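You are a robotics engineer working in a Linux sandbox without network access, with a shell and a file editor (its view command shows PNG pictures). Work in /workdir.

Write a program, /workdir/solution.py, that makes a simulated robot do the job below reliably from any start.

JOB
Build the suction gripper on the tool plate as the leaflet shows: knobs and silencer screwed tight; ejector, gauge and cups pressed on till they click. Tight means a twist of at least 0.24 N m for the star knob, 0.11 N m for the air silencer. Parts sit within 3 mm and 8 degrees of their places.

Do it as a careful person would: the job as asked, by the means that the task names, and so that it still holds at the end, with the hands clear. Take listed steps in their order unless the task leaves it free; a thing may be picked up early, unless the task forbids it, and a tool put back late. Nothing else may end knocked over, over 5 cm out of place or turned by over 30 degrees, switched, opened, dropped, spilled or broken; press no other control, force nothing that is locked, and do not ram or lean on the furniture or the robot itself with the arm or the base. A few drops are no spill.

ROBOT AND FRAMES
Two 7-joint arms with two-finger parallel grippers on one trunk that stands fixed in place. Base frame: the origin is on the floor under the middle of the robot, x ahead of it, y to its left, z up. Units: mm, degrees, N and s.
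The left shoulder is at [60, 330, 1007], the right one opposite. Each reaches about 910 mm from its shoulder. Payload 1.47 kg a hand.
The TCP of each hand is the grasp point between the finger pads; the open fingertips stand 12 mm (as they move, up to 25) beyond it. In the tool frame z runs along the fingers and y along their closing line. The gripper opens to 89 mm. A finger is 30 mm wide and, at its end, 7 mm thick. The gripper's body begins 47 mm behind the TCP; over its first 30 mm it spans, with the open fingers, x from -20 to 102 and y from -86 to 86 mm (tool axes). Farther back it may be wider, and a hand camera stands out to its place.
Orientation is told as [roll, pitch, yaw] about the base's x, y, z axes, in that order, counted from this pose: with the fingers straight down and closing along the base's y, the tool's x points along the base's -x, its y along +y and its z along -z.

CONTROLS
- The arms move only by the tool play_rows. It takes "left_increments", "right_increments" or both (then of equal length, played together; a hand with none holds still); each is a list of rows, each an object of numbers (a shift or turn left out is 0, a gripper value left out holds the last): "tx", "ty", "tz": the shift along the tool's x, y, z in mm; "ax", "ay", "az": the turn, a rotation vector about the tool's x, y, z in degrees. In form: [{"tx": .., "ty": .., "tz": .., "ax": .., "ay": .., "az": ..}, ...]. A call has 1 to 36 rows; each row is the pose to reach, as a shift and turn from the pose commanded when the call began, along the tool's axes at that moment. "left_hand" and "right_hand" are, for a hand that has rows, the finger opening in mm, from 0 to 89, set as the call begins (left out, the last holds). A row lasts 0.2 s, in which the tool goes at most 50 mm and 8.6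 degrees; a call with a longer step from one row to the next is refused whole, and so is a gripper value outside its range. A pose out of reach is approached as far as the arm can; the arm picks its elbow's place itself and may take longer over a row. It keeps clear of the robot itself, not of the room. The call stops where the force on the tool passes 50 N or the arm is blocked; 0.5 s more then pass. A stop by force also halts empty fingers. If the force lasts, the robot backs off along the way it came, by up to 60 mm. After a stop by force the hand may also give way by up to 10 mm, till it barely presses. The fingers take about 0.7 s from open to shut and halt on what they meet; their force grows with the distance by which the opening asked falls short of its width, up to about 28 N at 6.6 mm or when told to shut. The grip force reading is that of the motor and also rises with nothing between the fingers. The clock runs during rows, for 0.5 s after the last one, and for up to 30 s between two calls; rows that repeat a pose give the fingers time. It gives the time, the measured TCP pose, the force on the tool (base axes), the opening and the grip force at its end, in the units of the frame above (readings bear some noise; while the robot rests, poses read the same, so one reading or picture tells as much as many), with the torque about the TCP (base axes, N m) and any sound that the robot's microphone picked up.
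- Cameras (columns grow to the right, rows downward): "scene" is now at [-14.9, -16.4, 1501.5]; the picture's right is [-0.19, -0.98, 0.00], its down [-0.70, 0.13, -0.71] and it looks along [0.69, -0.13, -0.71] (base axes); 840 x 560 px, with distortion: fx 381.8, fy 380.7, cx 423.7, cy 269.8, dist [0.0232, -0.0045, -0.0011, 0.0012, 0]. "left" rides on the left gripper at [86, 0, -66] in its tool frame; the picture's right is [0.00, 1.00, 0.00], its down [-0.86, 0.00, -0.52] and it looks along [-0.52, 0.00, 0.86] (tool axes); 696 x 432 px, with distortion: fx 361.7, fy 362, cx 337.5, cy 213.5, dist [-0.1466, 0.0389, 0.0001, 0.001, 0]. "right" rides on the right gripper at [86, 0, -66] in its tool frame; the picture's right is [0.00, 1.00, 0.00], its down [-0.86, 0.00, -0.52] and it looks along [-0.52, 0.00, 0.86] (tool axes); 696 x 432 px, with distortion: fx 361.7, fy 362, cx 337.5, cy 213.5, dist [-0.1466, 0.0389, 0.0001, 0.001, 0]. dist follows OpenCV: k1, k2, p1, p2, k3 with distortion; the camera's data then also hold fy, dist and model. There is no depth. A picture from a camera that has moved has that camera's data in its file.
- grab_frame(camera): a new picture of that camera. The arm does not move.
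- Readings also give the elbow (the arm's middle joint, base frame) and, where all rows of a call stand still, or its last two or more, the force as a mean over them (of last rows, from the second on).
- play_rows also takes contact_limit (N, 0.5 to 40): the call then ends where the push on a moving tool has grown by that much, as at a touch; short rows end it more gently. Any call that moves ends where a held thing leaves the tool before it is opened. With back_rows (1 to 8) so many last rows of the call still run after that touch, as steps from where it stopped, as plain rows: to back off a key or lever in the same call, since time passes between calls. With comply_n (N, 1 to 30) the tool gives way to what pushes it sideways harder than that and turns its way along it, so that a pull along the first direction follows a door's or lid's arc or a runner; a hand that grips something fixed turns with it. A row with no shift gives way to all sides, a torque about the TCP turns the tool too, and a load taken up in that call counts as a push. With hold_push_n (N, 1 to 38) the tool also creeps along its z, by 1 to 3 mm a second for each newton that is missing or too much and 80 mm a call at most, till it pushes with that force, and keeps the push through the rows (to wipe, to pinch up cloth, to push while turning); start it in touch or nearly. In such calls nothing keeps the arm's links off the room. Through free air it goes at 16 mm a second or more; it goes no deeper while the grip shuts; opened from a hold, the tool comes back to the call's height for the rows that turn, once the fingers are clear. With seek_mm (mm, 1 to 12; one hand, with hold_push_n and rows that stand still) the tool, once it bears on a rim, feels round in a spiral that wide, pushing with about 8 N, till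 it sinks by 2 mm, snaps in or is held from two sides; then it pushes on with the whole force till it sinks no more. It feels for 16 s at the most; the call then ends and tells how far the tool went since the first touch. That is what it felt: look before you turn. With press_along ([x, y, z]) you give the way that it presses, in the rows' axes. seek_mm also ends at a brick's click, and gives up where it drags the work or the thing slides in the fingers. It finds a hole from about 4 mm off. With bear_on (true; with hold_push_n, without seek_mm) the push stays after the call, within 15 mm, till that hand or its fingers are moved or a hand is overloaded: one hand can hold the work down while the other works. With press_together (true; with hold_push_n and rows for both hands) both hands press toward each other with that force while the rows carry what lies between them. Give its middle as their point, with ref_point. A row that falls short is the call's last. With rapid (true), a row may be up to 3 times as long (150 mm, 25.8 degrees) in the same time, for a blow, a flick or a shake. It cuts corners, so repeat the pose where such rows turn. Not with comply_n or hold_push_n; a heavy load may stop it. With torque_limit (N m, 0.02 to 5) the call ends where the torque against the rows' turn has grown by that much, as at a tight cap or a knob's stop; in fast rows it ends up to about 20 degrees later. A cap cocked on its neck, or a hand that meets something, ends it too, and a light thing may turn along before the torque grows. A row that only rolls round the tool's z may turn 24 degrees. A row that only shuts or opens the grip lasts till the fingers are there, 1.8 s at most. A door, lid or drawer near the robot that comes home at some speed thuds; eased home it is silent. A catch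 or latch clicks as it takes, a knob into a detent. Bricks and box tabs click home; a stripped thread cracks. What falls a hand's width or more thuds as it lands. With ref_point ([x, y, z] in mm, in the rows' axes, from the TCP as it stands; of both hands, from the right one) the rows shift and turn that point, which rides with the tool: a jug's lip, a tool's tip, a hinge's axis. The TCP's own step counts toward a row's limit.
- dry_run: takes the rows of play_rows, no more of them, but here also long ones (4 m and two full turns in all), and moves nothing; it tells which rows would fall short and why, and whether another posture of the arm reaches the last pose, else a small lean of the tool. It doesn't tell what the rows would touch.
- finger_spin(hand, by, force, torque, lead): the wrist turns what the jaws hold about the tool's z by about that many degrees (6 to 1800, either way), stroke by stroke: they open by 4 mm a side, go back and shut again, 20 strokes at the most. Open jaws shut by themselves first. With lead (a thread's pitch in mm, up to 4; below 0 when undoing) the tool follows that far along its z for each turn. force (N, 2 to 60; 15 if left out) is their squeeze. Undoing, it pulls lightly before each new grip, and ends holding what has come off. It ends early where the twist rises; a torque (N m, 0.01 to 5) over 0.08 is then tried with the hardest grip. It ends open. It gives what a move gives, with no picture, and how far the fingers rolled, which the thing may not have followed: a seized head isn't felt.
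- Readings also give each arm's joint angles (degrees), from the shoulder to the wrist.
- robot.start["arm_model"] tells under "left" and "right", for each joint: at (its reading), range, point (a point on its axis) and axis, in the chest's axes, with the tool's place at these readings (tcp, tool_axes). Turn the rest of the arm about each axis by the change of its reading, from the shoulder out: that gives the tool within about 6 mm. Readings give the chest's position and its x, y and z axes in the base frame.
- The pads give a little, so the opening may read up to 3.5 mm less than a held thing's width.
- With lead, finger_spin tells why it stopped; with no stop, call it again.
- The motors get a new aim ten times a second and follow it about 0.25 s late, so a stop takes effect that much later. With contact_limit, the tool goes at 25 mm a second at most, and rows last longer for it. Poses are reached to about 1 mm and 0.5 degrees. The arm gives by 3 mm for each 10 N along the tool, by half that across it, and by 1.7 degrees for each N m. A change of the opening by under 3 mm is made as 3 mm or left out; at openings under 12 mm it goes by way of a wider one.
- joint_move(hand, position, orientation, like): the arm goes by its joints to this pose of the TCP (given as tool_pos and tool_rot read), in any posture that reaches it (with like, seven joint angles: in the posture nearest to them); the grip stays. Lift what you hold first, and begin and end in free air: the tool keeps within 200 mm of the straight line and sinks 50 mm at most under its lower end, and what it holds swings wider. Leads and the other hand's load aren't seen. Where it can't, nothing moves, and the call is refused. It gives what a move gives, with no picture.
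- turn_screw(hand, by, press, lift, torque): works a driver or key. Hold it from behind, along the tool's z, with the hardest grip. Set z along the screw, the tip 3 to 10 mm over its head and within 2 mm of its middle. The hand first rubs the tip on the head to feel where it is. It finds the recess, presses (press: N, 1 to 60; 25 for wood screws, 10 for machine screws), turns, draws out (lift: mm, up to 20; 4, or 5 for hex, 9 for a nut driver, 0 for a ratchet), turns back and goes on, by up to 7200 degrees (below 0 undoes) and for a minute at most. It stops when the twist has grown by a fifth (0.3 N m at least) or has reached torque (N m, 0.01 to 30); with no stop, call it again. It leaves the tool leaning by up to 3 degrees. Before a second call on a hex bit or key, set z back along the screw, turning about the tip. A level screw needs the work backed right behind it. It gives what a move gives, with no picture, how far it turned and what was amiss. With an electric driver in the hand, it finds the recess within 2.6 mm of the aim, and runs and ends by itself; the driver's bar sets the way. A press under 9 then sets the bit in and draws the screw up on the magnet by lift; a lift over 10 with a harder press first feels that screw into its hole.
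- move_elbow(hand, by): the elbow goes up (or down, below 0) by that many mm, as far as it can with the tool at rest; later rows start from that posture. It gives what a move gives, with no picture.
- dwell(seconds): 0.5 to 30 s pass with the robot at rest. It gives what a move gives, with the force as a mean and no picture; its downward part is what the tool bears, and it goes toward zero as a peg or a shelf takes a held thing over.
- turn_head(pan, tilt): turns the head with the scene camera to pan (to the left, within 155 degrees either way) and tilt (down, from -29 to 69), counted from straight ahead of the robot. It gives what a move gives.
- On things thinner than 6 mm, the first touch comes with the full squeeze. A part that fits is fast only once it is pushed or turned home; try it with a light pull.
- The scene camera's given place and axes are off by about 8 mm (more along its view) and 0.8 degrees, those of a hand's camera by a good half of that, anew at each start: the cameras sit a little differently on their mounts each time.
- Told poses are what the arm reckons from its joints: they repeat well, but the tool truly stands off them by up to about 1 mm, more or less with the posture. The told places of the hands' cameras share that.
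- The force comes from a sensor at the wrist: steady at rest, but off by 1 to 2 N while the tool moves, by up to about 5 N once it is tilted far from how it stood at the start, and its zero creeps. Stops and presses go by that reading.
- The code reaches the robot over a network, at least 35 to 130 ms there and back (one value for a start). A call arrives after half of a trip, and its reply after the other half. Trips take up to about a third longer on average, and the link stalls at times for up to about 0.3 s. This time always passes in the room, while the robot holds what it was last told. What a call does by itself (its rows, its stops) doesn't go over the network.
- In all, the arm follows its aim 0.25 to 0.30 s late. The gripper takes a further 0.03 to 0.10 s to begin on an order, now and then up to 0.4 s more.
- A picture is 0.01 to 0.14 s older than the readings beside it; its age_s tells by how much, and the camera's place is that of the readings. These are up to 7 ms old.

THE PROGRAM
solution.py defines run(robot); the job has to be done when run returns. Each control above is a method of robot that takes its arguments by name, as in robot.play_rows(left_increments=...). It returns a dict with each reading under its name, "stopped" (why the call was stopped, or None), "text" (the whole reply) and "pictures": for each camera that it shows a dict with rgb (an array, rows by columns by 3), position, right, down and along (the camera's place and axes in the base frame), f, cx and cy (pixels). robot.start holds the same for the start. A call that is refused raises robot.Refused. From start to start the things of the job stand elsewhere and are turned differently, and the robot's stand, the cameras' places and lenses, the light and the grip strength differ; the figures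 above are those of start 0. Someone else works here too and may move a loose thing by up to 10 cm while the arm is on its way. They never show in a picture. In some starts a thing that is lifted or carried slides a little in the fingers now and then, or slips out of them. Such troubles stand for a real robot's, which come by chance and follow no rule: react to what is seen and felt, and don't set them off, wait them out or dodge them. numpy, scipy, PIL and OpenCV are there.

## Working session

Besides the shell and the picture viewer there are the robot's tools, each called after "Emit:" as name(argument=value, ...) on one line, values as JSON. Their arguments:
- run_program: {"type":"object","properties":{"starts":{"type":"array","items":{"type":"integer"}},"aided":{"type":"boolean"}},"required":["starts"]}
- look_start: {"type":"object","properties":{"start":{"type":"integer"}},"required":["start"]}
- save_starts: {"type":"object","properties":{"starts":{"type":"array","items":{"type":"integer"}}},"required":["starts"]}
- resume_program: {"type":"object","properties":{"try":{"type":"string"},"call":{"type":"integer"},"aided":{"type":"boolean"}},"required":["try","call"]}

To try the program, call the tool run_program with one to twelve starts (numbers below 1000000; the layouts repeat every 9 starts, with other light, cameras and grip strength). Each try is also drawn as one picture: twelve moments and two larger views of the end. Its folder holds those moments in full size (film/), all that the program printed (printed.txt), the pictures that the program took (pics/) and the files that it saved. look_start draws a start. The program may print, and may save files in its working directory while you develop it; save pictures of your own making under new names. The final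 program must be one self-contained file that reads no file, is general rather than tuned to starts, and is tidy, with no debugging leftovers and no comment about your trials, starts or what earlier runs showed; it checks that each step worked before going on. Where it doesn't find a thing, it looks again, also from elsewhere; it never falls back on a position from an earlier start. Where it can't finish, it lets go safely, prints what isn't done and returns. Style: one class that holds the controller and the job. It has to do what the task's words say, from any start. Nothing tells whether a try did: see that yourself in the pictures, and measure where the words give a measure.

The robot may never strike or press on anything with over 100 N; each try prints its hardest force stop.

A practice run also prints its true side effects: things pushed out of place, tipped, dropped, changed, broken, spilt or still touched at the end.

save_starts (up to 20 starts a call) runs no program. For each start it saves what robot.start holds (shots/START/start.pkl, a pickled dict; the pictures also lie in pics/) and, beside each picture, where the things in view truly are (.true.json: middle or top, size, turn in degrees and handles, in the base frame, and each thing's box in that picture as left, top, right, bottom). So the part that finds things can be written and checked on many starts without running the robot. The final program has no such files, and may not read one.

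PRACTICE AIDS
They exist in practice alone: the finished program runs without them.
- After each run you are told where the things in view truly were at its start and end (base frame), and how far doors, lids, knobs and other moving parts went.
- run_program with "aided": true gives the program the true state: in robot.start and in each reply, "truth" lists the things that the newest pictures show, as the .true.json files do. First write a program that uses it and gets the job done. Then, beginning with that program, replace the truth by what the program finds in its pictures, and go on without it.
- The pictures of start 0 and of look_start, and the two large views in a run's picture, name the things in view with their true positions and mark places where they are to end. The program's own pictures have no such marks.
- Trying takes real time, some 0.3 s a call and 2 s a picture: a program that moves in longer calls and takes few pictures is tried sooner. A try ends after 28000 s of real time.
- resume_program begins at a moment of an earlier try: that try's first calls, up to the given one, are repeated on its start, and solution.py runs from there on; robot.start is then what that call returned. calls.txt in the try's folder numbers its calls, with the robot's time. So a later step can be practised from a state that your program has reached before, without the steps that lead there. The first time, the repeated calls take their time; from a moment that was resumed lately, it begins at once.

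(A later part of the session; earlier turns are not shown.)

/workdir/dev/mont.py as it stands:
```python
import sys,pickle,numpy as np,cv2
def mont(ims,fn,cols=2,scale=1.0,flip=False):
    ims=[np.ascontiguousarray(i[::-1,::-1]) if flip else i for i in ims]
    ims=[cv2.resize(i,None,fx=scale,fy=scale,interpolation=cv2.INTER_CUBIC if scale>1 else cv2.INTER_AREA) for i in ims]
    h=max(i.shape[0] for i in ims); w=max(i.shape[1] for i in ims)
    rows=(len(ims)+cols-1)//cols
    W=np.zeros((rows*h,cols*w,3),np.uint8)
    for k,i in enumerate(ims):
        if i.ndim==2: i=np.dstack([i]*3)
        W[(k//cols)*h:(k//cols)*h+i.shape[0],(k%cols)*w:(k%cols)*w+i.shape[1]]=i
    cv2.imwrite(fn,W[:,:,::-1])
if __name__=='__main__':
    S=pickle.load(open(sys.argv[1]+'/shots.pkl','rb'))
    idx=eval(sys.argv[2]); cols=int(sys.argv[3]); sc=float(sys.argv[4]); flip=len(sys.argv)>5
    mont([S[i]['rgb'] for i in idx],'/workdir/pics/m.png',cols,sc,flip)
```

Emit:
run_program(starts=[1])

```text
start 1: the program ran to its end; ended at 21 s after 29 calls; force stops 0; side effects: none; picture: runs/003_start1/film.png
truly, at the start (base frame, mm): cup arm middle [674.0, 128.0, 778.0], turned -29.0 degrees; guide bush middle [638.0, -148.0, 748.0], turned 60.0 degrees; coil spring middle [638.0, -204.0, 753.0], turned 57.0 degrees; guide bush middle [525.0, -154.0, 748.0], turned 55.0 degrees; coil spring middle [629.0, -289.0, 753.0], turned 124.0 degrees; cup arm middle [791.0, 247.0, 778.0], turned -3.0 degrees; guide bush middle [555.0, -216.0, 748.0], turned 66.0 degrees; coil spring middle [582.0, -286.0, 753.0], turned 59.0 degrees; guide bush middle [673.0, -405.0, 748.0], turned 111.0 degrees; coil spring middle [649.0, -334.0, 753.0], turned 53.0 degrees;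 star knob middle [578.0, 243.0, 751.0], turned 89.0 degrees; suction cup middle [717.0, -162.0, 760.0], turned 63.0 degrees; suction cup middle [735.0, -250.0, 760.0], turned 101.0 degrees; star knob middle [568.0, 319.0, 751.0], turned 109.0 degrees; suction cup middle [800.0, -220.0, 760.0], turned 90.0 degrees; suction cup middle [734.0, -355.0, 760.0], turned 100.0 degrees
truly, at the end (base frame, mm): cup arm middle [674.0, 128.0, 778.0], turned -29.0 degrees; guide bush middle [638.0, -148.0, 748.0], turned 60.0 degrees; coil spring middle [638.0, -204.0, 753.0], turned 57.0 degrees; guide bush middle [525.0, -154.0, 748.0], turned 55.0 degrees; coil spring middle [629.0, -289.0, 753.0], turned 124.0 degrees; cup arm middle [791.0, 247.0, 778.0], turned -3.0 degrees; guide bush middle [555.0, -216.0, 748.0], turned 66.0 degrees; coil spring middle [582.0, -286.0, 753.0], turned 59.0 degrees; guide bush middle [673.0, -405.0, 748.0], turned 111.0 degrees; coil spring middle [649.0, -334.0, 753.0], turned 53.0 degrees; star knob middle [578.0, 243.0, 751.0], turned 89.0 degrees; suction cup middle [717.0, -162.0, 760.0], turned 63.0 degrees; suction cup middle [735.0, -250.0, 760.0], turned 101.0 degrees; star knob middle [568.0, 319.0, 751.0], turned 109.0 degrees; suction cup middle [800.0, -220.0, 760.0], turned 90.0 degrees; suction cup middle [734.0, -355.0, 760.0], turned 100.0 degrees
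etched; short by 133.0 mm and 0.0 degrees; no clear posture reaches the last pose from here)
dict_keys(['stopped', 'text', 'right hand would fall short', 'pictures'])
 t 5.9 [602.3, -31.9, 830.6] [0.2, -44.9, -0.5] F [0.3, -0.6, 0.3] T [0.04, 0.01, 0.06] gap 88.8 0.1 stop None []
 t 7.1 [559.2, -28.9, 808.9] [-0.3, -30.1, 0.5] F [-0.3, -0.4, 0.3] T [0.05, -0.02, 0.04] gap 88.8 0.0 stop None []
 t 9.3 [598.4, -58.6, 900.2] [-0.1, -30.2, 19.8] F [-0.5, 0.1, 0.5] T [-0.03, -0.03, -0.03] gap 88.8 0.1 stop None []
 t 11.0 [632.6, -104.1, 839.9] [0.5, 0.1, 0.2] F [-0.1, 0.1, -0.1] T [0.0, -0.01, 0.0] gap 0.0 22.1 stop None []
 t 12.8 [632.9, -107.5, 800.5] [-0.1, 0.1, 0.2] F [-0.4, -0.3, -0.2] T [0.02, -0.05, -0.01] gap 0.0 22.5 stop None []
 t 15.2 [633.2, -98.7, 801.2] [-0.3, 0.2, 0.0] F [0.3, -1.0, -0.6] T [0.02, 0.01, 0.0] gap 0.0 22.3 stop stopped in row 6 (right hand): the force on the tool changed by as much as was asked; the commanded pose now lies on the row's line, as far along as the tool got []
 t 16.8 [633.2, -98.6, 801.2] [-0.5, 0.3, -0.2] F [-0.1, -1.1, -0.2] T [0.02, -0.01, 0.0] gap 0.0 22.5 stop stopped in row 4 (right hand): the force on the tool changed by as much as was asked; the commanded pose now lies on the row's line, as far along as the tool got []
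 t 18.2 [633.4, -98.6, 801.2] [-0.8, 0.2, -0.3] F [-0.1, -1.1, 0.0] T [0.01, 0.01, 0.0] gap 0.0 22.0 stop stopped in row 4 (right hand): the force on the tool changed by as much as was asked; the commanded pose now lies on the row's line, as far along as the tool got []
t: 18.2
left_tool_pos: [499.9, 300.1, 1000.1]
left_tool_rot: [0.0, -0.1, 0.0]
left_ft_force: [-0.2, 0.3, 0.0]
left_wrist_torque: [-0.04, -0.03, 0.0]
left_finger_gap: 88.8
left_grip_force: 0.2
left_joint angles: [56.1, -10.5, -48.9, 118.7, -8.5, 68.3, -169.1]
left_elbow: [82.0, 368.1, 1301.0]
right_tool_pos: [633.4, -98.6, 801.2]
right_tool_rot: [-0.8, 0.2, -0.3]
right_ft_force: [-0.1, -1.1, 0.0]
right_wrist_torque: [0.01, 0.01, 0.0]
right_finger_gap: 0.0
right_grip_force: 22.0
right_joint angles: [31.9, 40.3, -12.4, 88.4, 9.2, 52.8, -163.0]
right_elbow: [260.0, -219.1, 1197.0]
right joints allow a turn about the tool's z of: [360.0, -40.0]
chest position: [-0.1, -0.2, 1007.2]
chest axes: [[1.0, 0.0, 0.0], [0.0, 1.0, 0.0], [0.0, 0.0, 1.0]]
head pan, tilt: [-2.9, 48.3]
stopped in row 4 (right hand): the force on the tool changed by as much as was asked; the commanded pose now lies on the row's line, as far along as the tool got
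```

```bash
cd /workdir; head -9 runs/003_start1/printed.txt; python3 dev/mont.py runs/003_start1 "[0,1,2,4,7,8]" 2 1.0 f
```

```text
left [640, -19, 825] every row is in reach
left [708, -19, 840] left hand would fall short: row 1 (row 1: the arm is stretched; short by 22.0 mm and 0.0 degrees; no clear posture reaches the last pose from here; it does with the tool turned by [0.0, -30.0, 0.0] degrees about the base axes)
left [778, -19, 825] left hand would fall short: row 1 (row 1: the arm is stretched; short by 97.0 mm and 0.0 degrees; no clear posture reaches the last pose from here)
left [778, 80, 880] left hand would fall short: row 1 (row 1: the arm is stretched; short by 57.0 mm and 0.0 degrees; no clear posture reaches the last pose from here; it does with the tool turned by [0.0, -30.0, 0.0] degrees about the base axes)
right [640, -19, 825] every row is in reach
right [708, -19, 840] every row is in reach
right [778, -19, 825] right hand would fall short: row 1 (row 1: the arm is stretched; short by 75.0 mm and 0.0 degrees; no clear posture reaches the last pose from here; it does with the tool turned by [21.0, -21.0, 0.0] degrees about the base axes)
right [778, 80, 880] right hand would fall short: row 1 (row 1: the arm is stretched; short by 133.0 mm and 0.0 degrees; no clear posture reaches the last pose from here)
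dict_keys(['stopped', 'text', 'right hand would fall short', 'pictures'])
```

View /workdir/pics/m.png

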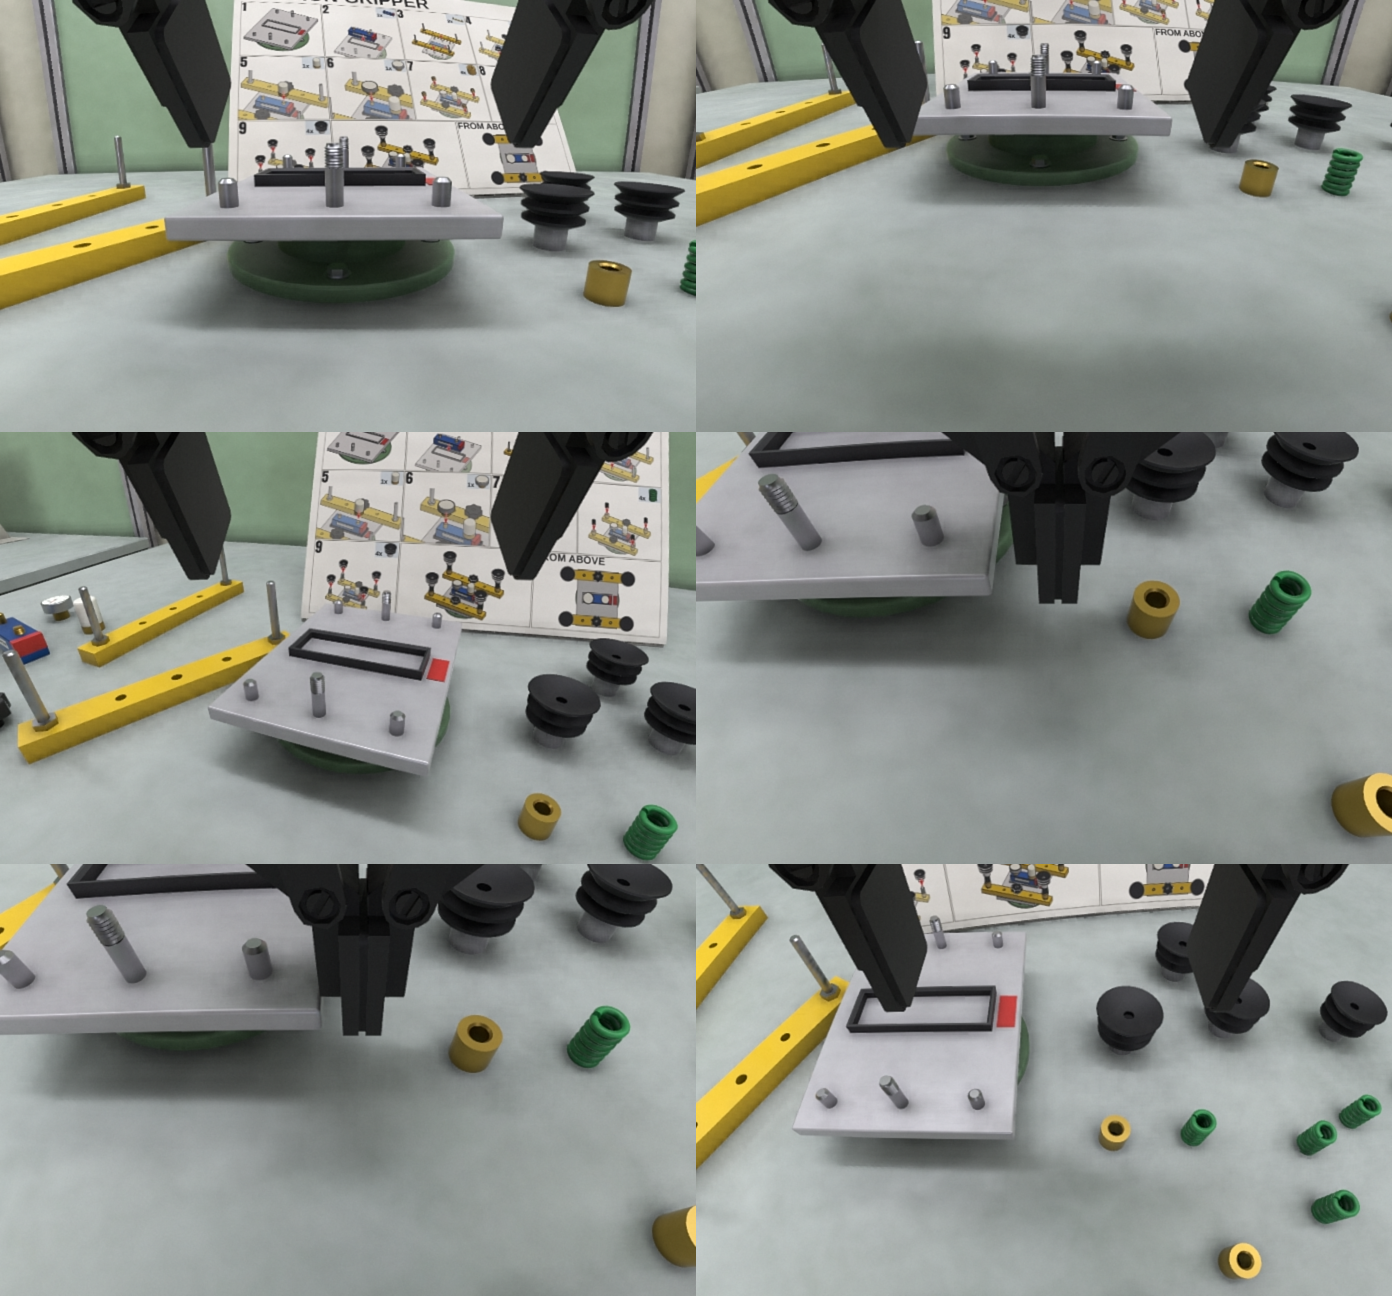

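```bash
cd /workdir; cat > dev/base.py <<'EOF'
import numpy as np, cv2, pickle, os, time
from scipy.spatial.transform import Rotation as Rot
np.set_printoptions(precision=2,suppress=True,linewidth=150)
R0 = np.diag([-1.0, 1.0, -1.0])
def rot(rpy): return Rot.from_euler('xyz', rpy, degrees=True).as_matrix() @ R0
def lean(phi,th): return Rot.from_euler('yz',[-th,phi],degrees=True).as_matrix()@np.diag([1.,-1,-1])
KEYS=('tx','ty','tz','ax','ay','az')
class Ctl:
    def __init__(s, robot):
        s.r = robot; s.last = robot.start; s.shots=[]
        s.cmd={}
        for h in ('left','right'): s.sync(h)
    def sync(s,h): s.cmd[h]=(s.pos(h),s.R(h))
    def pos(s,h): return np.array(s.last[h+'_tool_pos'],float)
    def R(s,h): return rot(s.last[h+'_tool_rot'])
    def ang(s,h,R=None):
        R=s.R(h) if R is None else R
        phi=np.degrees(np.arctan2(R[0,1],-R[1,1]))
        if h=='left' and phi>120: phi-=360
        if h=='right' and phi<-120: phi+=360
        return phi,np.degrees(np.arctan2(R[2,0],-R[2,2]))
    def do(s,name,**k):
        out = getattr(s.r,name)(**k)
        if 'left_tool_pos' in out: s.last = out
        return out
    def play(s,h,path,gap=None,**k):
        for i in range(0,len(path),36):
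            p0,Ra=s.cmd[h]; part=path[i:i+36]
            rows=[dict(zip(KEYS,map(float,np.r_[Ra.T@(p-p0),Rot.from_matrix(Ra.T@R).as_rotvec(degrees=True)]))) for p,R in part]
            a={h+'_increments':rows}
            if gap is not None: a[h+'_hand']=gap
            o=s.do('play_rows',**a,**k)
            s.cmd[h]=part[-1]
            if o['stopped'] or np.linalg.norm(s.pos(h)-part[-1][0])>6 or 'hold_push_n' in k:
                s.sync(h); return o
        return o
    def move(s,h,p,phi=None,th=None,gap=None,step=40,turn=7,hold=0,**k):
        p0,Ra=s.cmd[h]; a0=np.array(s.ang(h,Ra)); p=np.array(p,float)
        a1=np.array([a0[0] if phi is None else phi,a0[1] if th is None else th])
        n=int(max(1,np.ceil(np.linalg.norm(p-p0)/step),np.ceil(np.linalg.norm(a1-a0)/turn)))
        path=[(p0+(p-p0)*min(i,n)/n,lean(*(a0+(a1-a0)*min(i,n)/n))) for i in range(1,n+1+hold)]
        return s.play(h,path,gap,**k)
    def rel(s,h,d,**k): return s.move(h,s.cmd[h][0]+np.array(d,float),**k)
    def grip(s,h,gap,n=1): return s.play(h,[s.cmd[h]]*n,gap)
    def snap(s,cam,name=None):
        o = s.r.grab_frame(camera=cam); p=o['pictures'][cam]
        rec=dict(p); rec['cam']=cam; rec['name']=name
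        if cam!='scene': rec['tp']=s.pos(cam); rec['tr']=s.last[cam+'_tool_rot']; rec['gap']=s.last[cam+'_finger_gap']; rec['q']=s.last[cam+'_joint angles']
        rec['truth']=o.get('truth')
        s.shots.append(rec); return rec
    def save(s,fn='shots.pkl'): pickle.dump(s.shots,open(fn,'wb'))
    def show(s,h,tag=''):
        l=s.last; p,R=s.cmd[h]
        print(tag,'t',l['t'],s.pos(h),'err',s.pos(h)-p,Rot.from_matrix(s.R(h)@R.T).as_rotvec(degrees=True),'F',l[h+'_ft_force'],'T',l[h+'_wrist_torque'],'gap',l[h+'_finger_gap'],l[h+'_grip_force'],(l['stopped'] or '')[:60], [ (k,v) for k,v in l.items() if 'sound' in k or 'hear' in k])
EOF
cat > dev/e3.py <<'EOF'
def run(robot):
    c=Ctl(robot)
    for h,sg in (('left',1),('right',-1)):
        c.move(h,[480,sg*330,1020],-90*sg,0); c.move(h,[560,sg*330,1000],0,31); print(c.last[h+'_joint angles'])
    c.snap('scene')
    for h,sg in (('left',1),('right',-1)):
        def v(p,phi,th,name,gap=None,settle=True):
            c.move(h,p,phi,th,gap=gap,hold=1); c.show(h,name)
            if settle and name=='plate':
                c.grip(h,None,2); c.show(h,'   again')
            c.snap(h,name)
        v([640,sg*280,1000],0,31,'survey')
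        v([760,sg*280,1000],0,35,'survey')
        v([540,sg*280,1000],0,31,'survey')
        if h=='left':
            for p in ([640,340,850],[760,340,850],[530,330,850],[660,190,890]): v(p,0,35,'parts')
            v([680,380,870],-70,45,'parts'); v([760,380,860],-30,60,'parts');
        else:
            for p in ([560,-230,850],[690,-230,850]): v(p,0,35,'parts')
        v([660,sg*100,960],-20*sg,31,'plate')
        v([670,-20,900],-25*sg,31,'plate')
        v([640,-20,880],0,35,'plate')
        v([740,-20,880],-25*sg,45,'plate')
        v([700,20*sg-20,900],-80*sg,45,'plate')
        v([620,-20,900],-25*sg,15,'plate')
        v([700,-20,900],-25*sg,60,'plate')
        print(c.last[h+'_joint angles'])
        for g in (60,35,19,0): 
            c.move(h,[620,sg*100-20,930],0,31,gap=g,hold=5); c.snap(h,'gap')
        c.move(h,[480,sg*400,1020],0,31,gap=89)
    c.save()
EOF
cat dev/base.py dev/e3.py > solution.py
```

```text
(no output)
```

Emit:
run_program(starts=[0])

```text
start 0: the program ran to its end; ended at 87 s after 93 calls; force stops 0; side effects: none; picture: runs/004_start0/film.png
truly, at the start (base frame, mm): cup arm middle [673.0, 124.0, 778.0], turned 30.0 degrees; guide bush middle [611.0, -167.0, 748.0], turned 86.0 degrees; coil spring middle [611.0, -103.0, 753.0], turned 106.0 degrees; guide bush middle [550.0, -179.0, 748.0], turned 103.0 degrees; coil spring middle [529.0, -226.0, 753.0], turned 95.0 degrees; cup arm middle [750.0, 245.0, 778.0], turned -3.0 degrees; guide bush middle [530.0, -301.0, 748.0], turned 67.0 degrees; coil spring middle [656.0, -265.0, 753.0], turned 64.0 degrees; guide bush middle [550.0, -356.0, 748.0], turned 119.0 degrees; coil spring middle [749.0, -297.0, 753.0], turned 79.0 degrees;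 star knob middle [532.0, 306.0, 751.0], turned 61.0 degrees; suction cup middle [739.0, -249.0, 760.0], turned 88.0 degrees; suction cup middle [587.0, -254.0, 760.0], turned 85.0 degrees; star knob middle [544.0, 388.0, 751.0], turned 120.0 degrees; suction cup middle [700.0, -155.0, 760.0], turned 113.0 degrees; suction cup middle [719.0, -365.0, 760.0], turned 117.0 degrees
truly, at the end (base frame, mm): cup arm middle [673.0, 124.0, 778.0], turned 30.0 degrees; guide bush middle [611.0, -167.0, 748.0], turned 86.0 degrees; coil spring middle [611.0, -103.0, 753.0], turned 106.0 degrees; guide bush middle [550.0, -179.0, 748.0], turned 103.0 degrees; coil spring middle [529.0, -226.0, 753.0], turned 95.0 degrees; cup arm middle [750.0, 245.0, 778.0], turned -3.0 degrees; guide bush middle [530.0, -301.0, 748.0], turned 67.0 degrees; coil spring middle [656.0, -265.0, 753.0], turned 64.0 degrees; guide bush middle [550.0, -356.0, 748.0], turned 119.0 degrees; coil spring middle [749.0, -297.0, 753.0], turned 79.0 degrees; star knob middle [532.0, 306.0, 751.0], turned 61.0 degrees; suction cup middle [739.0, -249.0, 760.0], turned 88.0 degrees; suction cup middle [587.0, -254.0, 760.0], turned 85.0 degrees; star knob middle [544.0, 388.0, 751.0], turned 120.0 degrees; suction cup middle [700.0, -155.0, 760.0], turned 113.0 degrees; suction cup middle [719.0, -365.0, 760.0], turned 117.0 degrees
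 -0.15] F [-0.5, -0.2, -0.5] T [0.0, -0.1, 0.06] gap 88.9 0.0  []
[50.3, 42.8, -30.7, 106.5, -19.5, -27.4, 36.0]
survey t 64.2 [ 449.2 -390.  1036.3] err [0. 0. 0.] [0. 0. 0.] F [0.1, 0.0, -0.2] T [-0.01, 0.02, -0.01] gap 88.9 0.0  []
survey t 65.1 [ 449.2 -390.  1036.3] err [0. 0. 0.] [0. 0. 0.] F [0.1, 0.1, -0.1] T [-0.01, 0.02, -0.01] gap 88.9 0.1  []
survey t 65.9 [ 449.2 -390.  1036.3] err [0. 0. 0.] [0. 0. 0.] F [0.1, 0.1, -0.3] T [-0.01, 0.02, -0.01] gap 88.9 0.1  []
parts t 66.8 [ 449.2 -390.  1036.3] err [0. 0. 0.] [0. 0. 0.] F [0.3, -0.2, -0.1] T [0.02, 0.05, -0.01] gap 88.9 0.2  []
parts t 67.6 [ 449.2 -390.  1036.3] err [0. 0. 0.] [0. 0. 0.] F [-0.1, 0.0, 0.3] T [0.01, 0.0, -0.01] gap 88.9 0.1  []
plate t 68.5 [ 449.2 -390.  1036.3] err [0. 0. 0.] [0. 0. 0.] F [0.0, 0.0, -0.2] T [0.0, 0.01, -0.01] gap 88.9 0.0  []
   again t 69.5 [ 449.2 -390.  1036.3] err [0. 0. 0.] [0. 0. 0.] F [0.0, 0.1, -0.2] T [-0.02, 0.0, -0.01] gap 88.9 0.0  []
plate t 70.3 [ 449.2 -390.  1036.3] err [0. 0. 0.] [0. 0. 0.] F [0.0, 0.1, -0.4] T [-0.01, 0.0, -0.01] gap 88.9 0.1  []
   again t 71.3 [ 449.2 -390.  1036.3] err [0. 0. 0.] [0. 0. 0.] F [0.2, -0.4, 0.0] T [0.05, 0.04, -0.01] gap 88.9 0.0  []
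plate t 72.1 [ 449.2 -390.  1036.3] err [0. 0. 0.] [0. 0. 0.] F [0.2, -0.2, 0.0] T [0.02, 0.03, -0.01] gap 88.9 0.2  []
   again t 73.1 [ 449.2 -390.  1036.3] err [0. 0. 0.] [0. 0. 0.] F [-0.2, 0.1, -0.1] T [-0.01, -0.03, -0.01] gap 88.9 0.0  []
plate t 74.0 [ 449.2 -390.  1036.3] err [0. 0. 0.] [0. 0. 0.] F [-0.1, -0.1, 0.0] T [0.01, -0.01, -0.01] gap 88.9 0.1  []
   again t 74.9 [ 449.2 -390.  1036.3] err [0. 0. 0.] [0. 0. 0.] F [0.0, 0.1, 0.0] T [-0.02, 0.01, -0.01] gap 88.9 0.1  []
plate t 75.8 [ 449.2 -390.  1036.3] err [0. 0. 0.] [0. 0. 0.] F [-0.2, -0.1, -0.3] T [0.01, -0.03, -0.01] gap 88.9 0.1  []
   again t 76.8 [ 449.2 -390.  1036.3] err [0. 0. 0.] [0. 0. 0.] F [-0.2, 0.0, 0.0] T [0.0, -0.02, -0.01] gap 88.9 0.1  []
plate t 77.6 [ 449.2 -390.  1036.3] err [0. 0. 0.] [0. 0. 0.] F [-0.1, -0.1, -0.2] T [0.02, -0.02, -0.01] gap 88.9 0.0  []
   again t 78.6 [ 449.2 -390.  1036.3] err [0. 0. 0.] [0.1  0.03 0.  ] F [-0.1, -0.2, -0.2] T [0.04, 0.0, -0.02] gap 88.9 0.1  []
plate t 79.5 [ 449.2 -390.  1036.3] err [0. 0. 0.] [0. 0. 0.] F [0.0, -0.4, -0.4] T [0.05, 0.01, -0.01] gap 88.9 0.0  []
   again t 80.4 [ 449.2 -390.  1036.3] err [0. 0. 0.] [-0.1  -0.03 -0.  ] F [-0.2, -0.2, -0.1] T [0.02, -0.01, -0.01] gap 88.9 0.1  []
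[-149.9, -106.7, 26.0, 112.1, 81.8, 155.0, 175.4]
```

```bash
cd /workdir; head -27 runs/004_start0/printed.txt | cut -c1-170; python3 dev/mont.py runs/004_start0 "[0,1,4,7,8,9,11,12,13]" 3 0.85 
```

```text
[4.8, -13.6, -4.9, 138.5, -3.1, 24.1, 2.6]
[-150.2, -107.0, 25.6, 112.5, 82.3, 155.2, 175.5]
survey t 13.5 [640.5 279.7 999.8] err [ 0.5 -0.3 -0.2] [ 0.09 -0.   -0.05] F [-0.4, 0.1, -0.1] T [-0.01, -0.07, -0.01] gap 88.9 0.0  []
survey t 14.9 [760.5 279.7 999.9] err [ 0.5 -0.3 -0.1] [0.08 0.1  0.06] F [-0.4, -0.1, -0.5] T [0.01, -0.1, 0.01] gap 88.9 0.1  []
survey t 16.9 [540.  279.6 999.5] err [ 0.  -0.4 -0.5] [ 0.09 -0.1   0.15] F [-0.3, 0.2, -0.5] T [-0.02, -0.09, -0.01] gap 88.9 0.1  []
parts t 18.8 [640.1 340.3 849.8] err [ 0.1  0.3 -0.2] [ 0.   0.1 -0. ] F [-0.3, 0.6, -0.2] T [-0.06, -0.06, -0.05] gap 88.9 0.1  []
parts t 20.3 [760.1 339.9 850.1] err [ 0.1 -0.1  0.1] [ 0.   0.1 -0.1] F [0.0, 0.2, -0.3] T [-0.01, -0.04, -0.02] gap 88.9 0.0  []
parts t 22.3 [529.7 330.3 850.1] err [-0.3  0.3  0.1] [-0.  0. -0.] F [-0.4, 0.1, -0.3] T [-0.01, -0.07, -0.01] gap 88.9 0.1  []
parts t 24.4 [660.4 189.8 890.4] err [ 0.4 -0.2  0.4] [ 0.   0.1 -0. ] F [0.1, 0.3, -0.4] T [-0.02, -0.04, -0.03] gap 88.9 0.0  []
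parts t 27.4 [680.1 380.4 870.2] err [0.1 0.4 0.2] [-0.    0.3  -0.08] F [-0.3, 0.0, 0.2] T [0.03, -0.03, 0.02] gap 88.9 0.0  []
parts t 29.6 [760.7 380.1 860.4] err [0.7 0.1 0.4] [-0.01 -0.11 -0.11] F [-0.3, 0.1, 0.1] T [0.01, -0.02, 0.01] gap 88.9 0.1  []
plate t 32.1 [660.2 100.  959.9] err [ 0.2  0.  -0.1] [ 0.07  0.19 -0.2 ] F [-0.4, -0.2, -0.2] T [0.02, -0.08, 0.02] gap 88.9 0.1  []
   again t 33.1 [660.3 100.5 959.9] err [ 0.3  0.5 -0.1] [ 0.07  0.19 -0.2 ] F [-0.4, 0.0, -0.1] T [0.0, -0.06, 0.01] gap 88.9 0.1  []
plate t 34.9 [669.7 -20.3 899.6] err [-0.3 -0.3 -0.4] [ 0.08 -0.04 -0.15] F [-0.2, -0.1, -0.2] T [0.02, -0.05, 0.02] gap 88.9 0.1  []
   again t 35.9 [669.8 -19.9 899.7] err [-0.2  0.1 -0.3] [ 0.08 -0.04 -0.15] F [-0.4, -0.2, -0.3] T [0.02, -0.07, 0.02] gap 88.9 0.1  []
plate t 37.5 [640.1 -20.3 879.9] err [ 0.1 -0.3 -0.1] [-0.   0.1  0.1] F [-0.5, 0.1, -0.1] T [-0.01, -0.08, -0.02] gap 88.9 0.0  []
   again t 38.5 [640.1 -19.8 880.1] err [0.1 0.2 0.1] [-0.   0.1  0. ] F [-0.3, 0.1, 0.2] T [-0.01, -0.03, -0.01] gap 88.9 0.0  []
plate t 40.4 [739.5 -20.6 880.3] err [-0.5 -0.6  0.3] [ 0.06 -0.03 -0.03] F [-0.1, -0.2, -0.2] T [0.02, -0.04, 0.01] gap 88.9 0.1  []
   again t 41.3 [739.7 -20.1 880.3] err [-0.3 -0.1  0.3] [ 0.13 -0.06  0.04] F [0.0, -0.2, 0.0] T [0.03, -0.01, 0.03] gap 88.9 0.1  []
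plate t 43.8 [700.2   0.2 900.2] err [0.2 0.2 0.2] [ 0.  -0.   0.1] F [-0.9, -0.3, 0.0] T [0.04, -0.08, 0.1] gap 88.9 0.1  []
   again t 44.7 [699.9   0.  900.1] err [-0.1  0.   0.1] [ 0.  -0.   0.1] F [-0.6, -0.1, 0.2] T [0.04, -0.06, 0.07] gap 88.9 0.1  []
plate t 47.4 [619.9 -20.  899.5] err [-0.1  0.  -0.5] [ 0.13 -0.17 -0.05] F [-0.3, 0.1, 0.0] T [-0.01, -0.04, -0.01] gap 88.9 0.0  []
   again t 48.4 [620.  -19.5 900.2] err [0.  0.5 0.2] [ 0.13 -0.17 -0.05] F [-0.1, 0.2, -0.1] T [-0.04, -0.01, -0.01] gap 88.9 0.1  []
plate t 50.6 [700.  -20.  900.3] err [0.  0.  0.3] [-0.14  0.18 -0.25] F [-0.5, 0.1, 0.0] T [0.01, -0.04, 0.03] gap 88.9 0.0  []
   again t 51.6 [700.2 -19.7 899.9] err [ 0.2  0.3 -0.1] [-0.14  0.18 -0.15] F [-0.5, -0.2, -0.5] T [0.0, -0.1, 0.06] gap 88.9 0.0  []
[50.3, 42.8, -30.7, 106.5, -19.5, -27.4, 36.0]
survey t 64.2 [ 449.2 -390.  1036.3] err [0. 0. 0.] [0. 0. 0.] F [0.1, 0.0, -0.2] T [-0.01, 0.02, -0.01] gap 88.9 0.0  []
```

View /workdir/pics/m.png

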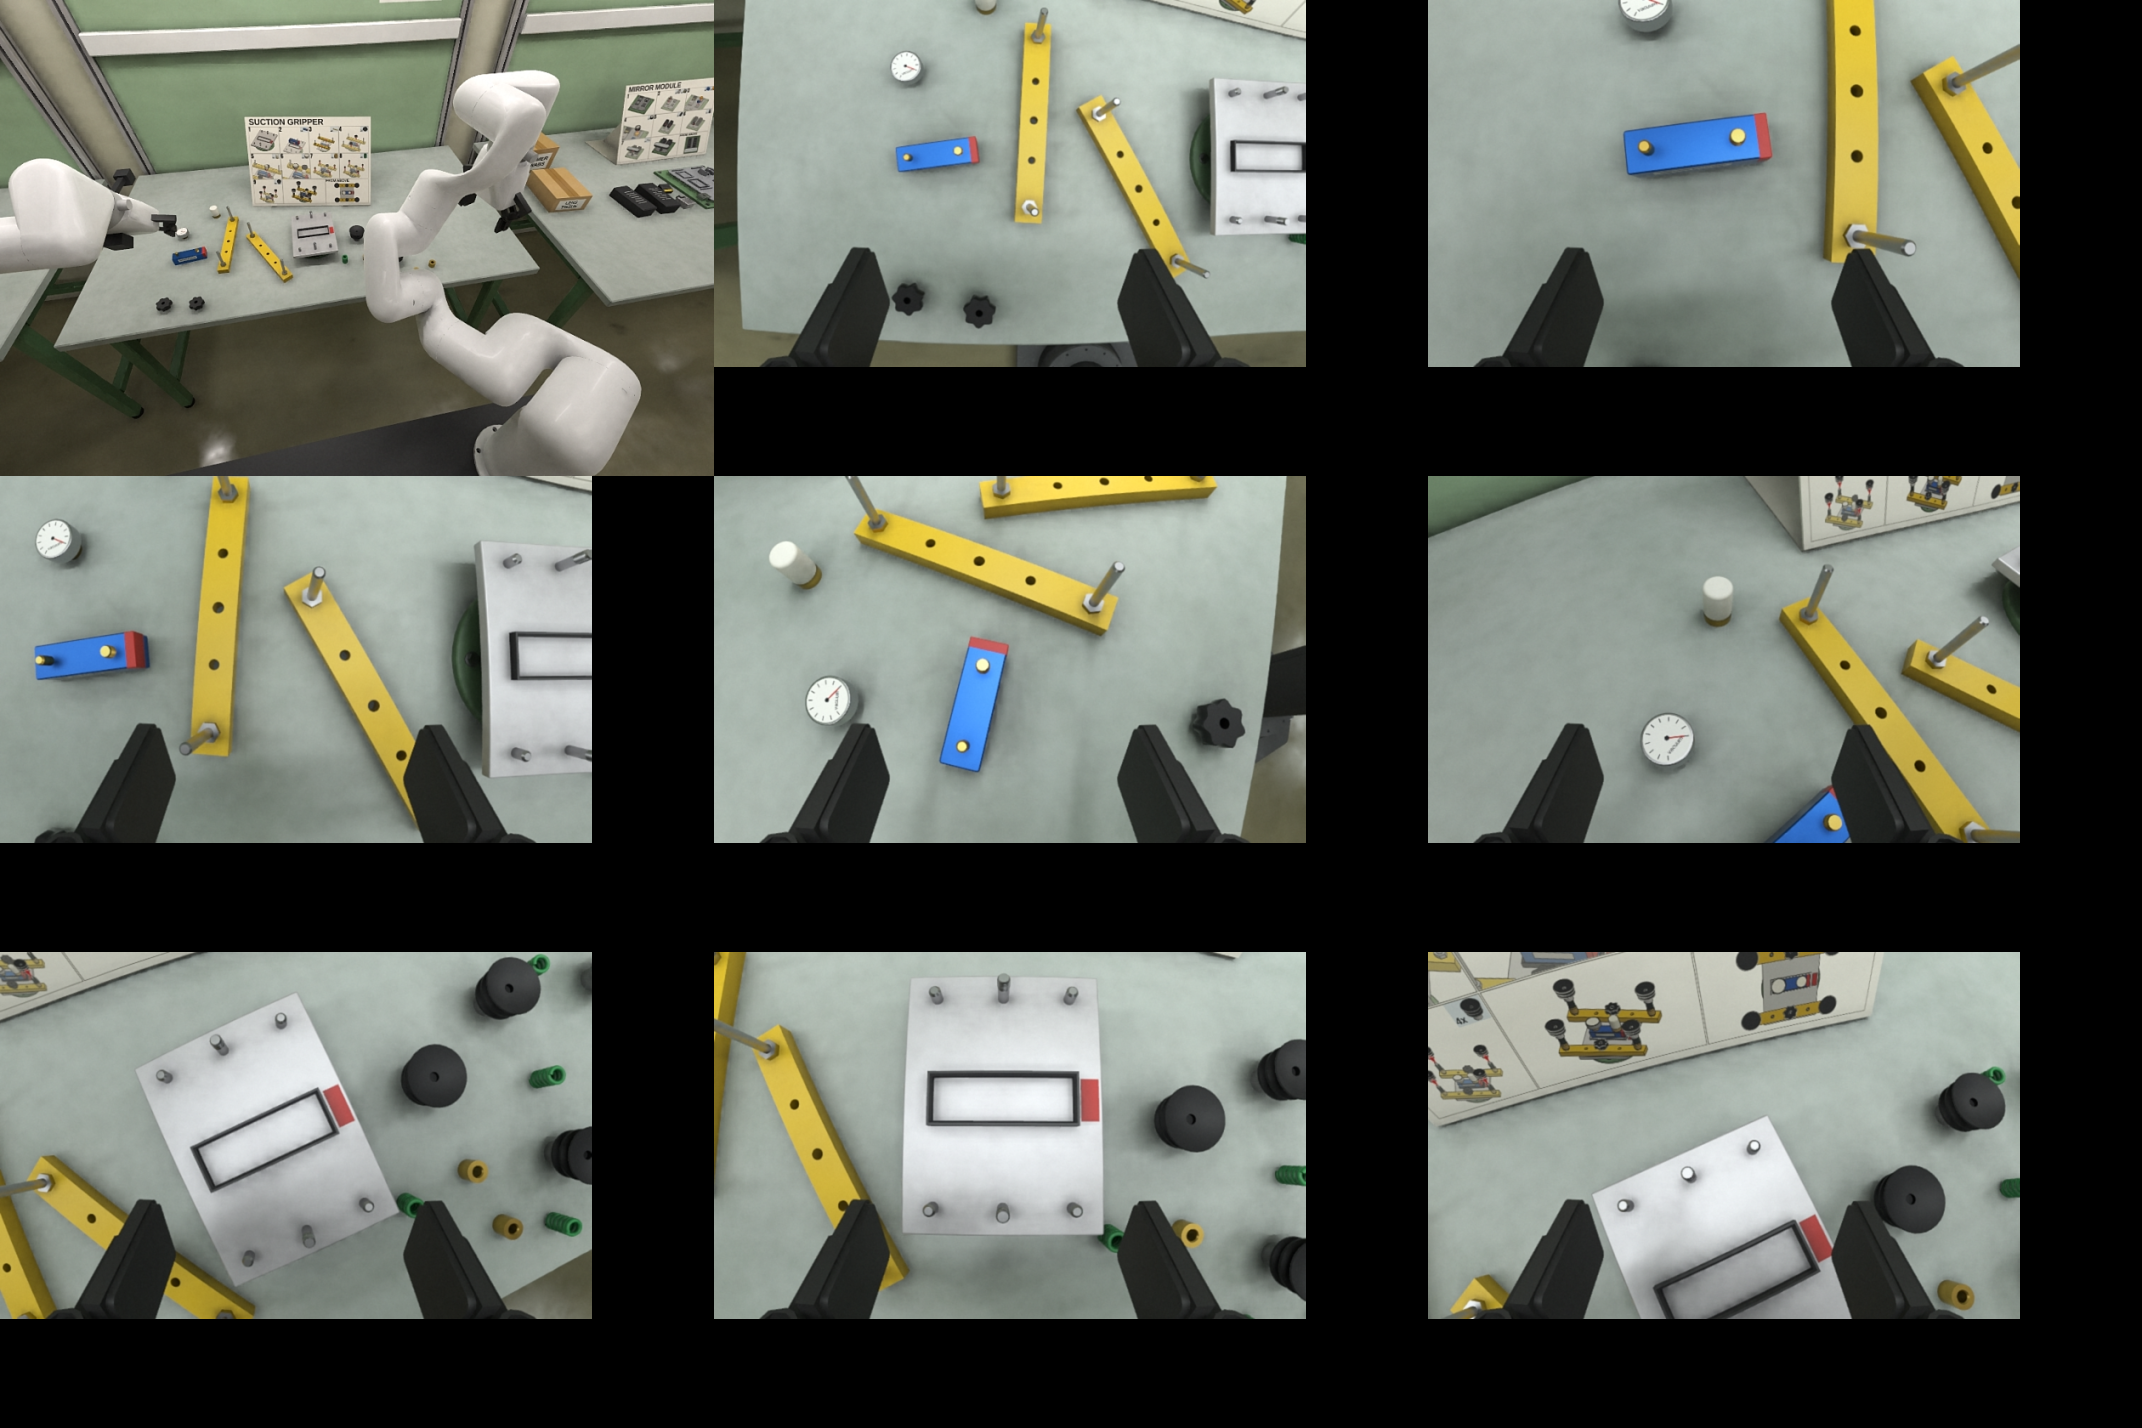

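```bash
cd /workdir; python3 - <<'EOF'
s=open('dev/base.py').read()
s=s.replace("""        if h=='left' and phi>120: phi-=360
        if h=='right' and phi<-120: phi+=360
""","""        if abs(phi)>150:
            up = 1 if h=='left' else -1
            phi = (phi%360) if s.last[h+'_joint angles'][6]*up>0 else (phi%360)-360
""")
open('dev/base.py','w').write(s)
s=open('dev/e3.py').read()
s=s.replace("c.move(h,[480,sg*330,1020],-90*sg,0);","c.move(h,[480,sg*330,1020],c.ang(h)[0]/2,0);").replace("c.show(h,name)","").replace("if settle and name=='plate'","if 0").replace("hold=1","hold=2").replace("c.snap('scene')","")
s=s.replace("        v([540,sg*280,1000],0,31,'survey')\n","").replace("            for p in ([560,-230,850],[690,-230,850]): v(p,0,35,'parts')","            for p in ([560,-230,850],[690,-230,850]): v(p,0,35,'parts')\n            v([620,-260,830],0,65,'parts')")
open('dev/e3.py','w').write(s)
EOF
cat dev/base.py dev/e3.py > solution.py
```

```text
(no output)
```

Emit:
run_program(starts=[0,5,7,8])

```text
start 0: the program ran to its end; ended at 97 s after 76 calls; force stops 0; side effects: none; picture: runs/005_start0/film.png
truly, at the start (base frame, mm): cup arm middle [673.0, 124.0, 778.0], turned 30.0 degrees; guide bush middle [611.0, -167.0, 748.0], turned 86.0 degrees; coil spring middle [611.0, -103.0, 753.0], turned 106.0 degrees; guide bush middle [550.0, -179.0, 748.0], turned 103.0 degrees; coil spring middle [529.0, -226.0, 753.0], turned 95.0 degrees; cup arm middle [750.0, 245.0, 778.0], turned -3.0 degrees; guide bush middle [530.0, -301.0, 748.0], turned 67.0 degrees; coil spring middle [656.0, -265.0, 753.0], turned 64.0 degrees; guide bush middle [550.0, -356.0, 748.0], turned 119.0 degrees; coil spring middle [749.0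, -297.0, 753.0], turned 79.0 degrees; star knob middle [532.0, 306.0, 751.0], turned 61.0 degrees; suction cup middle [739.0, -249.0, 760.0], turned 88.0 degrees; suction cup middle [587.0, -254.0, 760.0], turned 85.0 degrees; star knob middle [544.0, 388.0, 751.0], turned 120.0 degrees; suction cup middle [700.0, -155.0, 760.0], turned 113.0 degrees; suction cup middle [719.0, -365.0, 760.0], turned 117.0 degrees
truly, at the end (base frame, mm): cup arm middle [673.0, 124.0, 778.0], turned 30.0 degrees; guide bush middle [611.0, -167.0, 748.0], turned 86.0 degrees; coil spring middle [611.0, -103.0, 753.0], turned 106.0 degrees; guide bush middle [550.0, -179.0, 748.0], turned 103.0 degrees; coil spring middle [529.0, -226.0, 753.0], turned 95.0 degrees; cup arm middle [750.0, 245.0, 778.0], turned -3.0 degrees; guide bush middle [530.0, -301.0, 748.0], turned 67.0 degrees; coil spring middle [656.0, -265.0, 753.0], turned 64.0 degrees; guide bush middle [550.0, -356.0, 748.0], turned 119.0 degrees; coil spring middle [749.0, -297.0, 753.0], turned 79.0 degrees; star knob middle [532.0, 306.0, 751.0], turned 61.0 degrees; suction cup middle [739.0, -249.0, 760.0], turned 88.0 degrees; suction cup middle [587.0, -254.0, 760.0], turned 85.0 degrees; star knob middle [544.0, 388.0, 751.0], turned 120.0 degrees; suction cup middle [700.0, -155.0, 760.0], turned 113.0 degrees; suction cup middle [719.0, -365.0, 760.0], turned 117.0 degrees
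[4.8, -13.6, -4.9, 138.5, -3.1, 24.1, 2.6]
[29.3, -15.4, -29.1, 138.0, -16.8, 25.2, 12.3]
[52.1, 43.4, -33.8, 106.0, -22.9, -27.4, 40.6]
[47.2, 40.6, -31.2, 110.7, -23.1, -31.3, 36.2]

start 5: the program ran to its end; ended at 98 s after 76 calls; force stops 0; side effects: none; picture: runs/005_start5/film.png
truly, at the start (base frame, mm): cup arm middle [674.0, 141.0, 778.0], turned 17.0 degrees; guide bush middle [585.0, -191.0, 748.0], turned 103.0 degrees; coil spring middle [563.0, -114.0, 753.0], turned 82.0 degrees; guide bush middle [573.0, -273.0, 748.0], turned 56.0 degrees; coil spring middle [743.0, -263.0, 753.0], turned 54.0 degrees; cup arm middle [681.0, 245.0, 778.0], turned -4.0 degrees; guide bush middle [530.0, -284.0, 748.0], turned 58.0 degrees; coil spring middle [629.0, -267.0, 753.0], turned 100.0 degrees; guide bush middle [571.0, -378.0, 748.0], turned 96.0 degrees; coil spring middle [631.0, -429.0, 753.0], turned 93.0 degrees; star knob middle [544.0, 335.0, 751.0], turned 95.0 degrees; suction cup middle [712.0, -161.0, 760.0], turned 108.0 degrees; suction cup middle [690.0, -347.0, 760.0], turned 93.0 degrees; star knob middle [576.0, 396.0, 751.0], turned 74.0 degrees; suction cup middle [817.0, -121.0, 760.0], turned 107.0 degrees; suction cup middle [765.0, -359.0, 760.0], turned 61.0 degrees
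truly, at the end (base frame, mm): cup arm middle [674.0, 141.0, 778.0], turned 17.0 degrees; guide bush middle [585.0, -191.0, 748.0], turned 103.0 degrees; coil spring middle [563.0, -114.0, 753.0], turned 82.0 degrees; guide bush middle [573.0, -273.0, 748.0], turned 56.0 degrees; coil spring middle [743.0, -263.0, 753.0], turned 54.0 degrees; cup arm middle [681.0, 245.0, 778.0], turned -4.0 degrees; guide bush middle [530.0, -284.0, 748.0], turned 58.0 degrees; coil spring middle [629.0, -267.0, 753.0], turned 100.0 degrees; guide bush middle [571.0, -378.0, 748.0], turned 96.0 degrees; coil spring middle [631.0, -429.0, 753.0], turned 93.0 degrees; star knob middle [544.0, 335.0, 751.0], turned 95.0 degrees; suction cup middle [712.0, -161.0, 760.0], turned 108.0 degrees; suction cup middle [690.0, -347.0, 760.0], turned 93.0 degrees; star knob middle [576.0, 396.0, 751.0], turned 74.0 degrees; suction cup middle [817.0, -121.0, 760.0], turned 107.0 degrees; suction cup middle [765.0, -359.0, 760.0], turned 61.0 degrees
[9.8, -13.8, -9.8, 138.5, -4.9, 23.9, 3.5]
[30.9, -15.6, -30.7, 137.9, -17.0, 25.5, 12.4]
[50.9, 43.0, -31.3, 106.6, -19.1, -27.6, 36.1]
[60.2, 50.4, -54.0, 106.3, -39.5, -37.4, 65.9]

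start 7: the program ran to its end; ended at 97 s after 76 calls; force stops 0; side effects: none; picture: runs/005_start7/film.png
truly, at the start (base frame, mm): cup arm middle [719.0, 122.0, 778.0], turned 18.0 degrees; guide bush middle [638.0, -168.0, 748.0], turned 74.0 degrees; coil spring middle [725.0, -136.0, 753.0], turned 92.0 degrees; guide bush middle [570.0, -157.0, 748.0], turned 74.0 degrees; coil spring middle [602.0, -255.0, 753.0], turned 76.0 degrees; cup arm middle [696.0, 241.0, 778.0], turned 2.0 degrees; guide bush middle [525.0, -281.0, 748.0], turned 100.0 degrees; coil spring middle [575.0, -205.0, 753.0], turned 118.0 degrees; guide bush middle [561.0, -352.0, 748.0], turned 80.0 degrees; coil spring middle [568.0, -310.0, 753.0], turned 59.0 degrees; star knob middle [598.0, 329.0, 751.0], turned 74.0 degrees; suction cup middle [705.0, -203.0, 760.0], turned 91.0 degrees; suction cup middle [687.0, -273.0, 760.0], turned 80.0 degrees; star knob middle [584.0, 390.0, 751.0], turned 106.0 degrees; suction cup middle [773.0, -221.0, 760.0], turned 92.0 degrees; suction cup middle [701.0, -368.0, 760.0], turned 116.0 degrees
truly, at the end (base frame, mm): cup arm middle [719.0, 122.0, 778.0], turned 18.0 degrees; guide bush middle [638.0, -168.0, 748.0], turned 74.0 degrees; coil spring middle [725.0, -136.0, 753.0], turned 92.0 degrees; guide bush middle [570.0, -157.0, 748.0], turned 74.0 degrees; coil spring middle [602.0, -255.0, 753.0], turned 76.0 degrees; cup arm middle [696.0, 241.0, 778.0], turned 2.0 degrees; guide bush middle [525.0, -281.0, 748.0], turned 100.0 degrees; coil spring middle [575.0, -205.0, 753.0], turned 118.0 degrees; guide bush middle [561.0, -352.0, 748.0], turned 80.0 degrees; coil spring middle [568.0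, -310.0, 753.0], turned 59.0 degrees; star knob middle [598.0, 329.0, 751.0], turned 74.0 degrees; suction cup middle [705.0, -203.0, 760.0], turned 91.0 degrees; suction cup middle [687.0, -273.0, 760.0], turned 80.0 degrees; star knob middle [584.0, 390.0, 751.0], turned 106.0 degrees; suction cup middle [773.0, -221.0, 760.0], turned 92.0 degrees; suction cup middle [701.0, -368.0, 760.0], turned 116.0 degrees
[-7.7, -13.7, 7.7, 138.2, 4.3, 24.6, -3.1]
[30.8, -15.7, -30.6, 138.0, -17.0, 25.2, 12.2]
[58.1, 47.7, -44.8, 103.9, -33.0, -30.1, 56.8]
[59.8, 49.8, -53.0, 106.5, -39.0, -36.7, 64.4]

start 8: the program ran to its end; ended at 100 s after 76 calls; force stops 0; side effects: none; picture: runs/005_start8/film.png
truly, at the start (base frame, mm): cup arm middle [686.0, 136.0, 778.0], turned 16.0 degrees; guide bush middle [543.0, -136.0, 748.0], turned 80.0 degrees; coil spring middle [643.0, -145.0, 753.0], turned 80.0 degrees; guide bush middle [558.0, -273.0, 748.0], turned 108.0 degrees; coil spring middle [522.0, -223.0, 753.0], turned 57.0 degrees; cup arm middle [701.0, 243.0, 778.0], turned 2.0 degrees; guide bush middle [520.0, -269.0, 748.0], turned 82.0 degrees; coil spring middle [648.0, -326.0, 753.0], turned 86.0 degrees; guide bush middle [686.0, -364.0, 748.0], turned 101.0 degrees; coil spring middle [564.0, -337.0, 753.0], turned 75.0 degrees; star knob middle [525.0, 259.0, 751.0], turned 69.0 degrees; suction cup middle [744.0, -144.0, 760.0], turned 82.0 degrees; suction cup middle [584.0, -196.0, 760.0], turned 78.0 degrees; star knob middle [580.0, 396.0, 751.0], turned 84.0 degrees; suction cup middle [690.0, -251.0, 760.0], turned 108.0 degrees; suction cup middle [785.0, -309.0, 760.0], turned 56.0 degrees
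truly, at the end (base frame, mm): cup arm middle [686.0, 136.0, 778.0], turned 16.0 degrees; guide bush middle [543.0, -136.0, 748.0], turned 80.0 degrees; coil spring middle [643.0, -145.0, 753.0], turned 80.0 degrees; guide bush middle [558.0, -273.0, 748.0], turned 108.0 degrees; coil spring middle [522.0, -223.0, 753.0], turned 57.0 degrees; cup arm middle [701.0, 243.0, 778.0], turned 2.0 degrees; guide bush middle [520.0, -269.0, 748.0], turned 82.0 degrees; coil spring middle [648.0, -326.0, 753.0], turned 86.0 degrees; guide bush middle [686.0, -364.0, 748.0], turned 101.0 degrees; coil spring middle [564.0, -337.0, 753.0], turned 75.0 degrees; star knob middle [525.0, 259.0, 751.0], turned 69.0 degrees; suction cup middle [744.0, -144.0, 760.0], turned 82.0 degrees; suction cup middle [584.0, -196.0, 760.0], turned 78.0 degrees; star knob middle [580.0, 396.0, 751.0], turned 84.0 degrees; suction cup middle [690.0, -251.0, 760.0], turned 108.0 degrees; suction cup middle [785.0, -309.0, 760.0], turned 56.0 degrees
[-3.7, -13.5, 3.7, 138.1, 2.0, 24.5, -1.7]
[44.1, -18.3, -43.5, 137.2, -26.6, 27.0, 19.2]
[56.4, 46.2, -41.2, 105.0, -28.8, -29.2, 50.7]
[46.0, 40.0, -29.6, 110.8, -22.4, -30.6, 34.5]
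```

```bash
ls /workdir/runs
```

```text
002_start0
003_start1
004_start0
005_start0
005_start5
005_start7
005_start8
```

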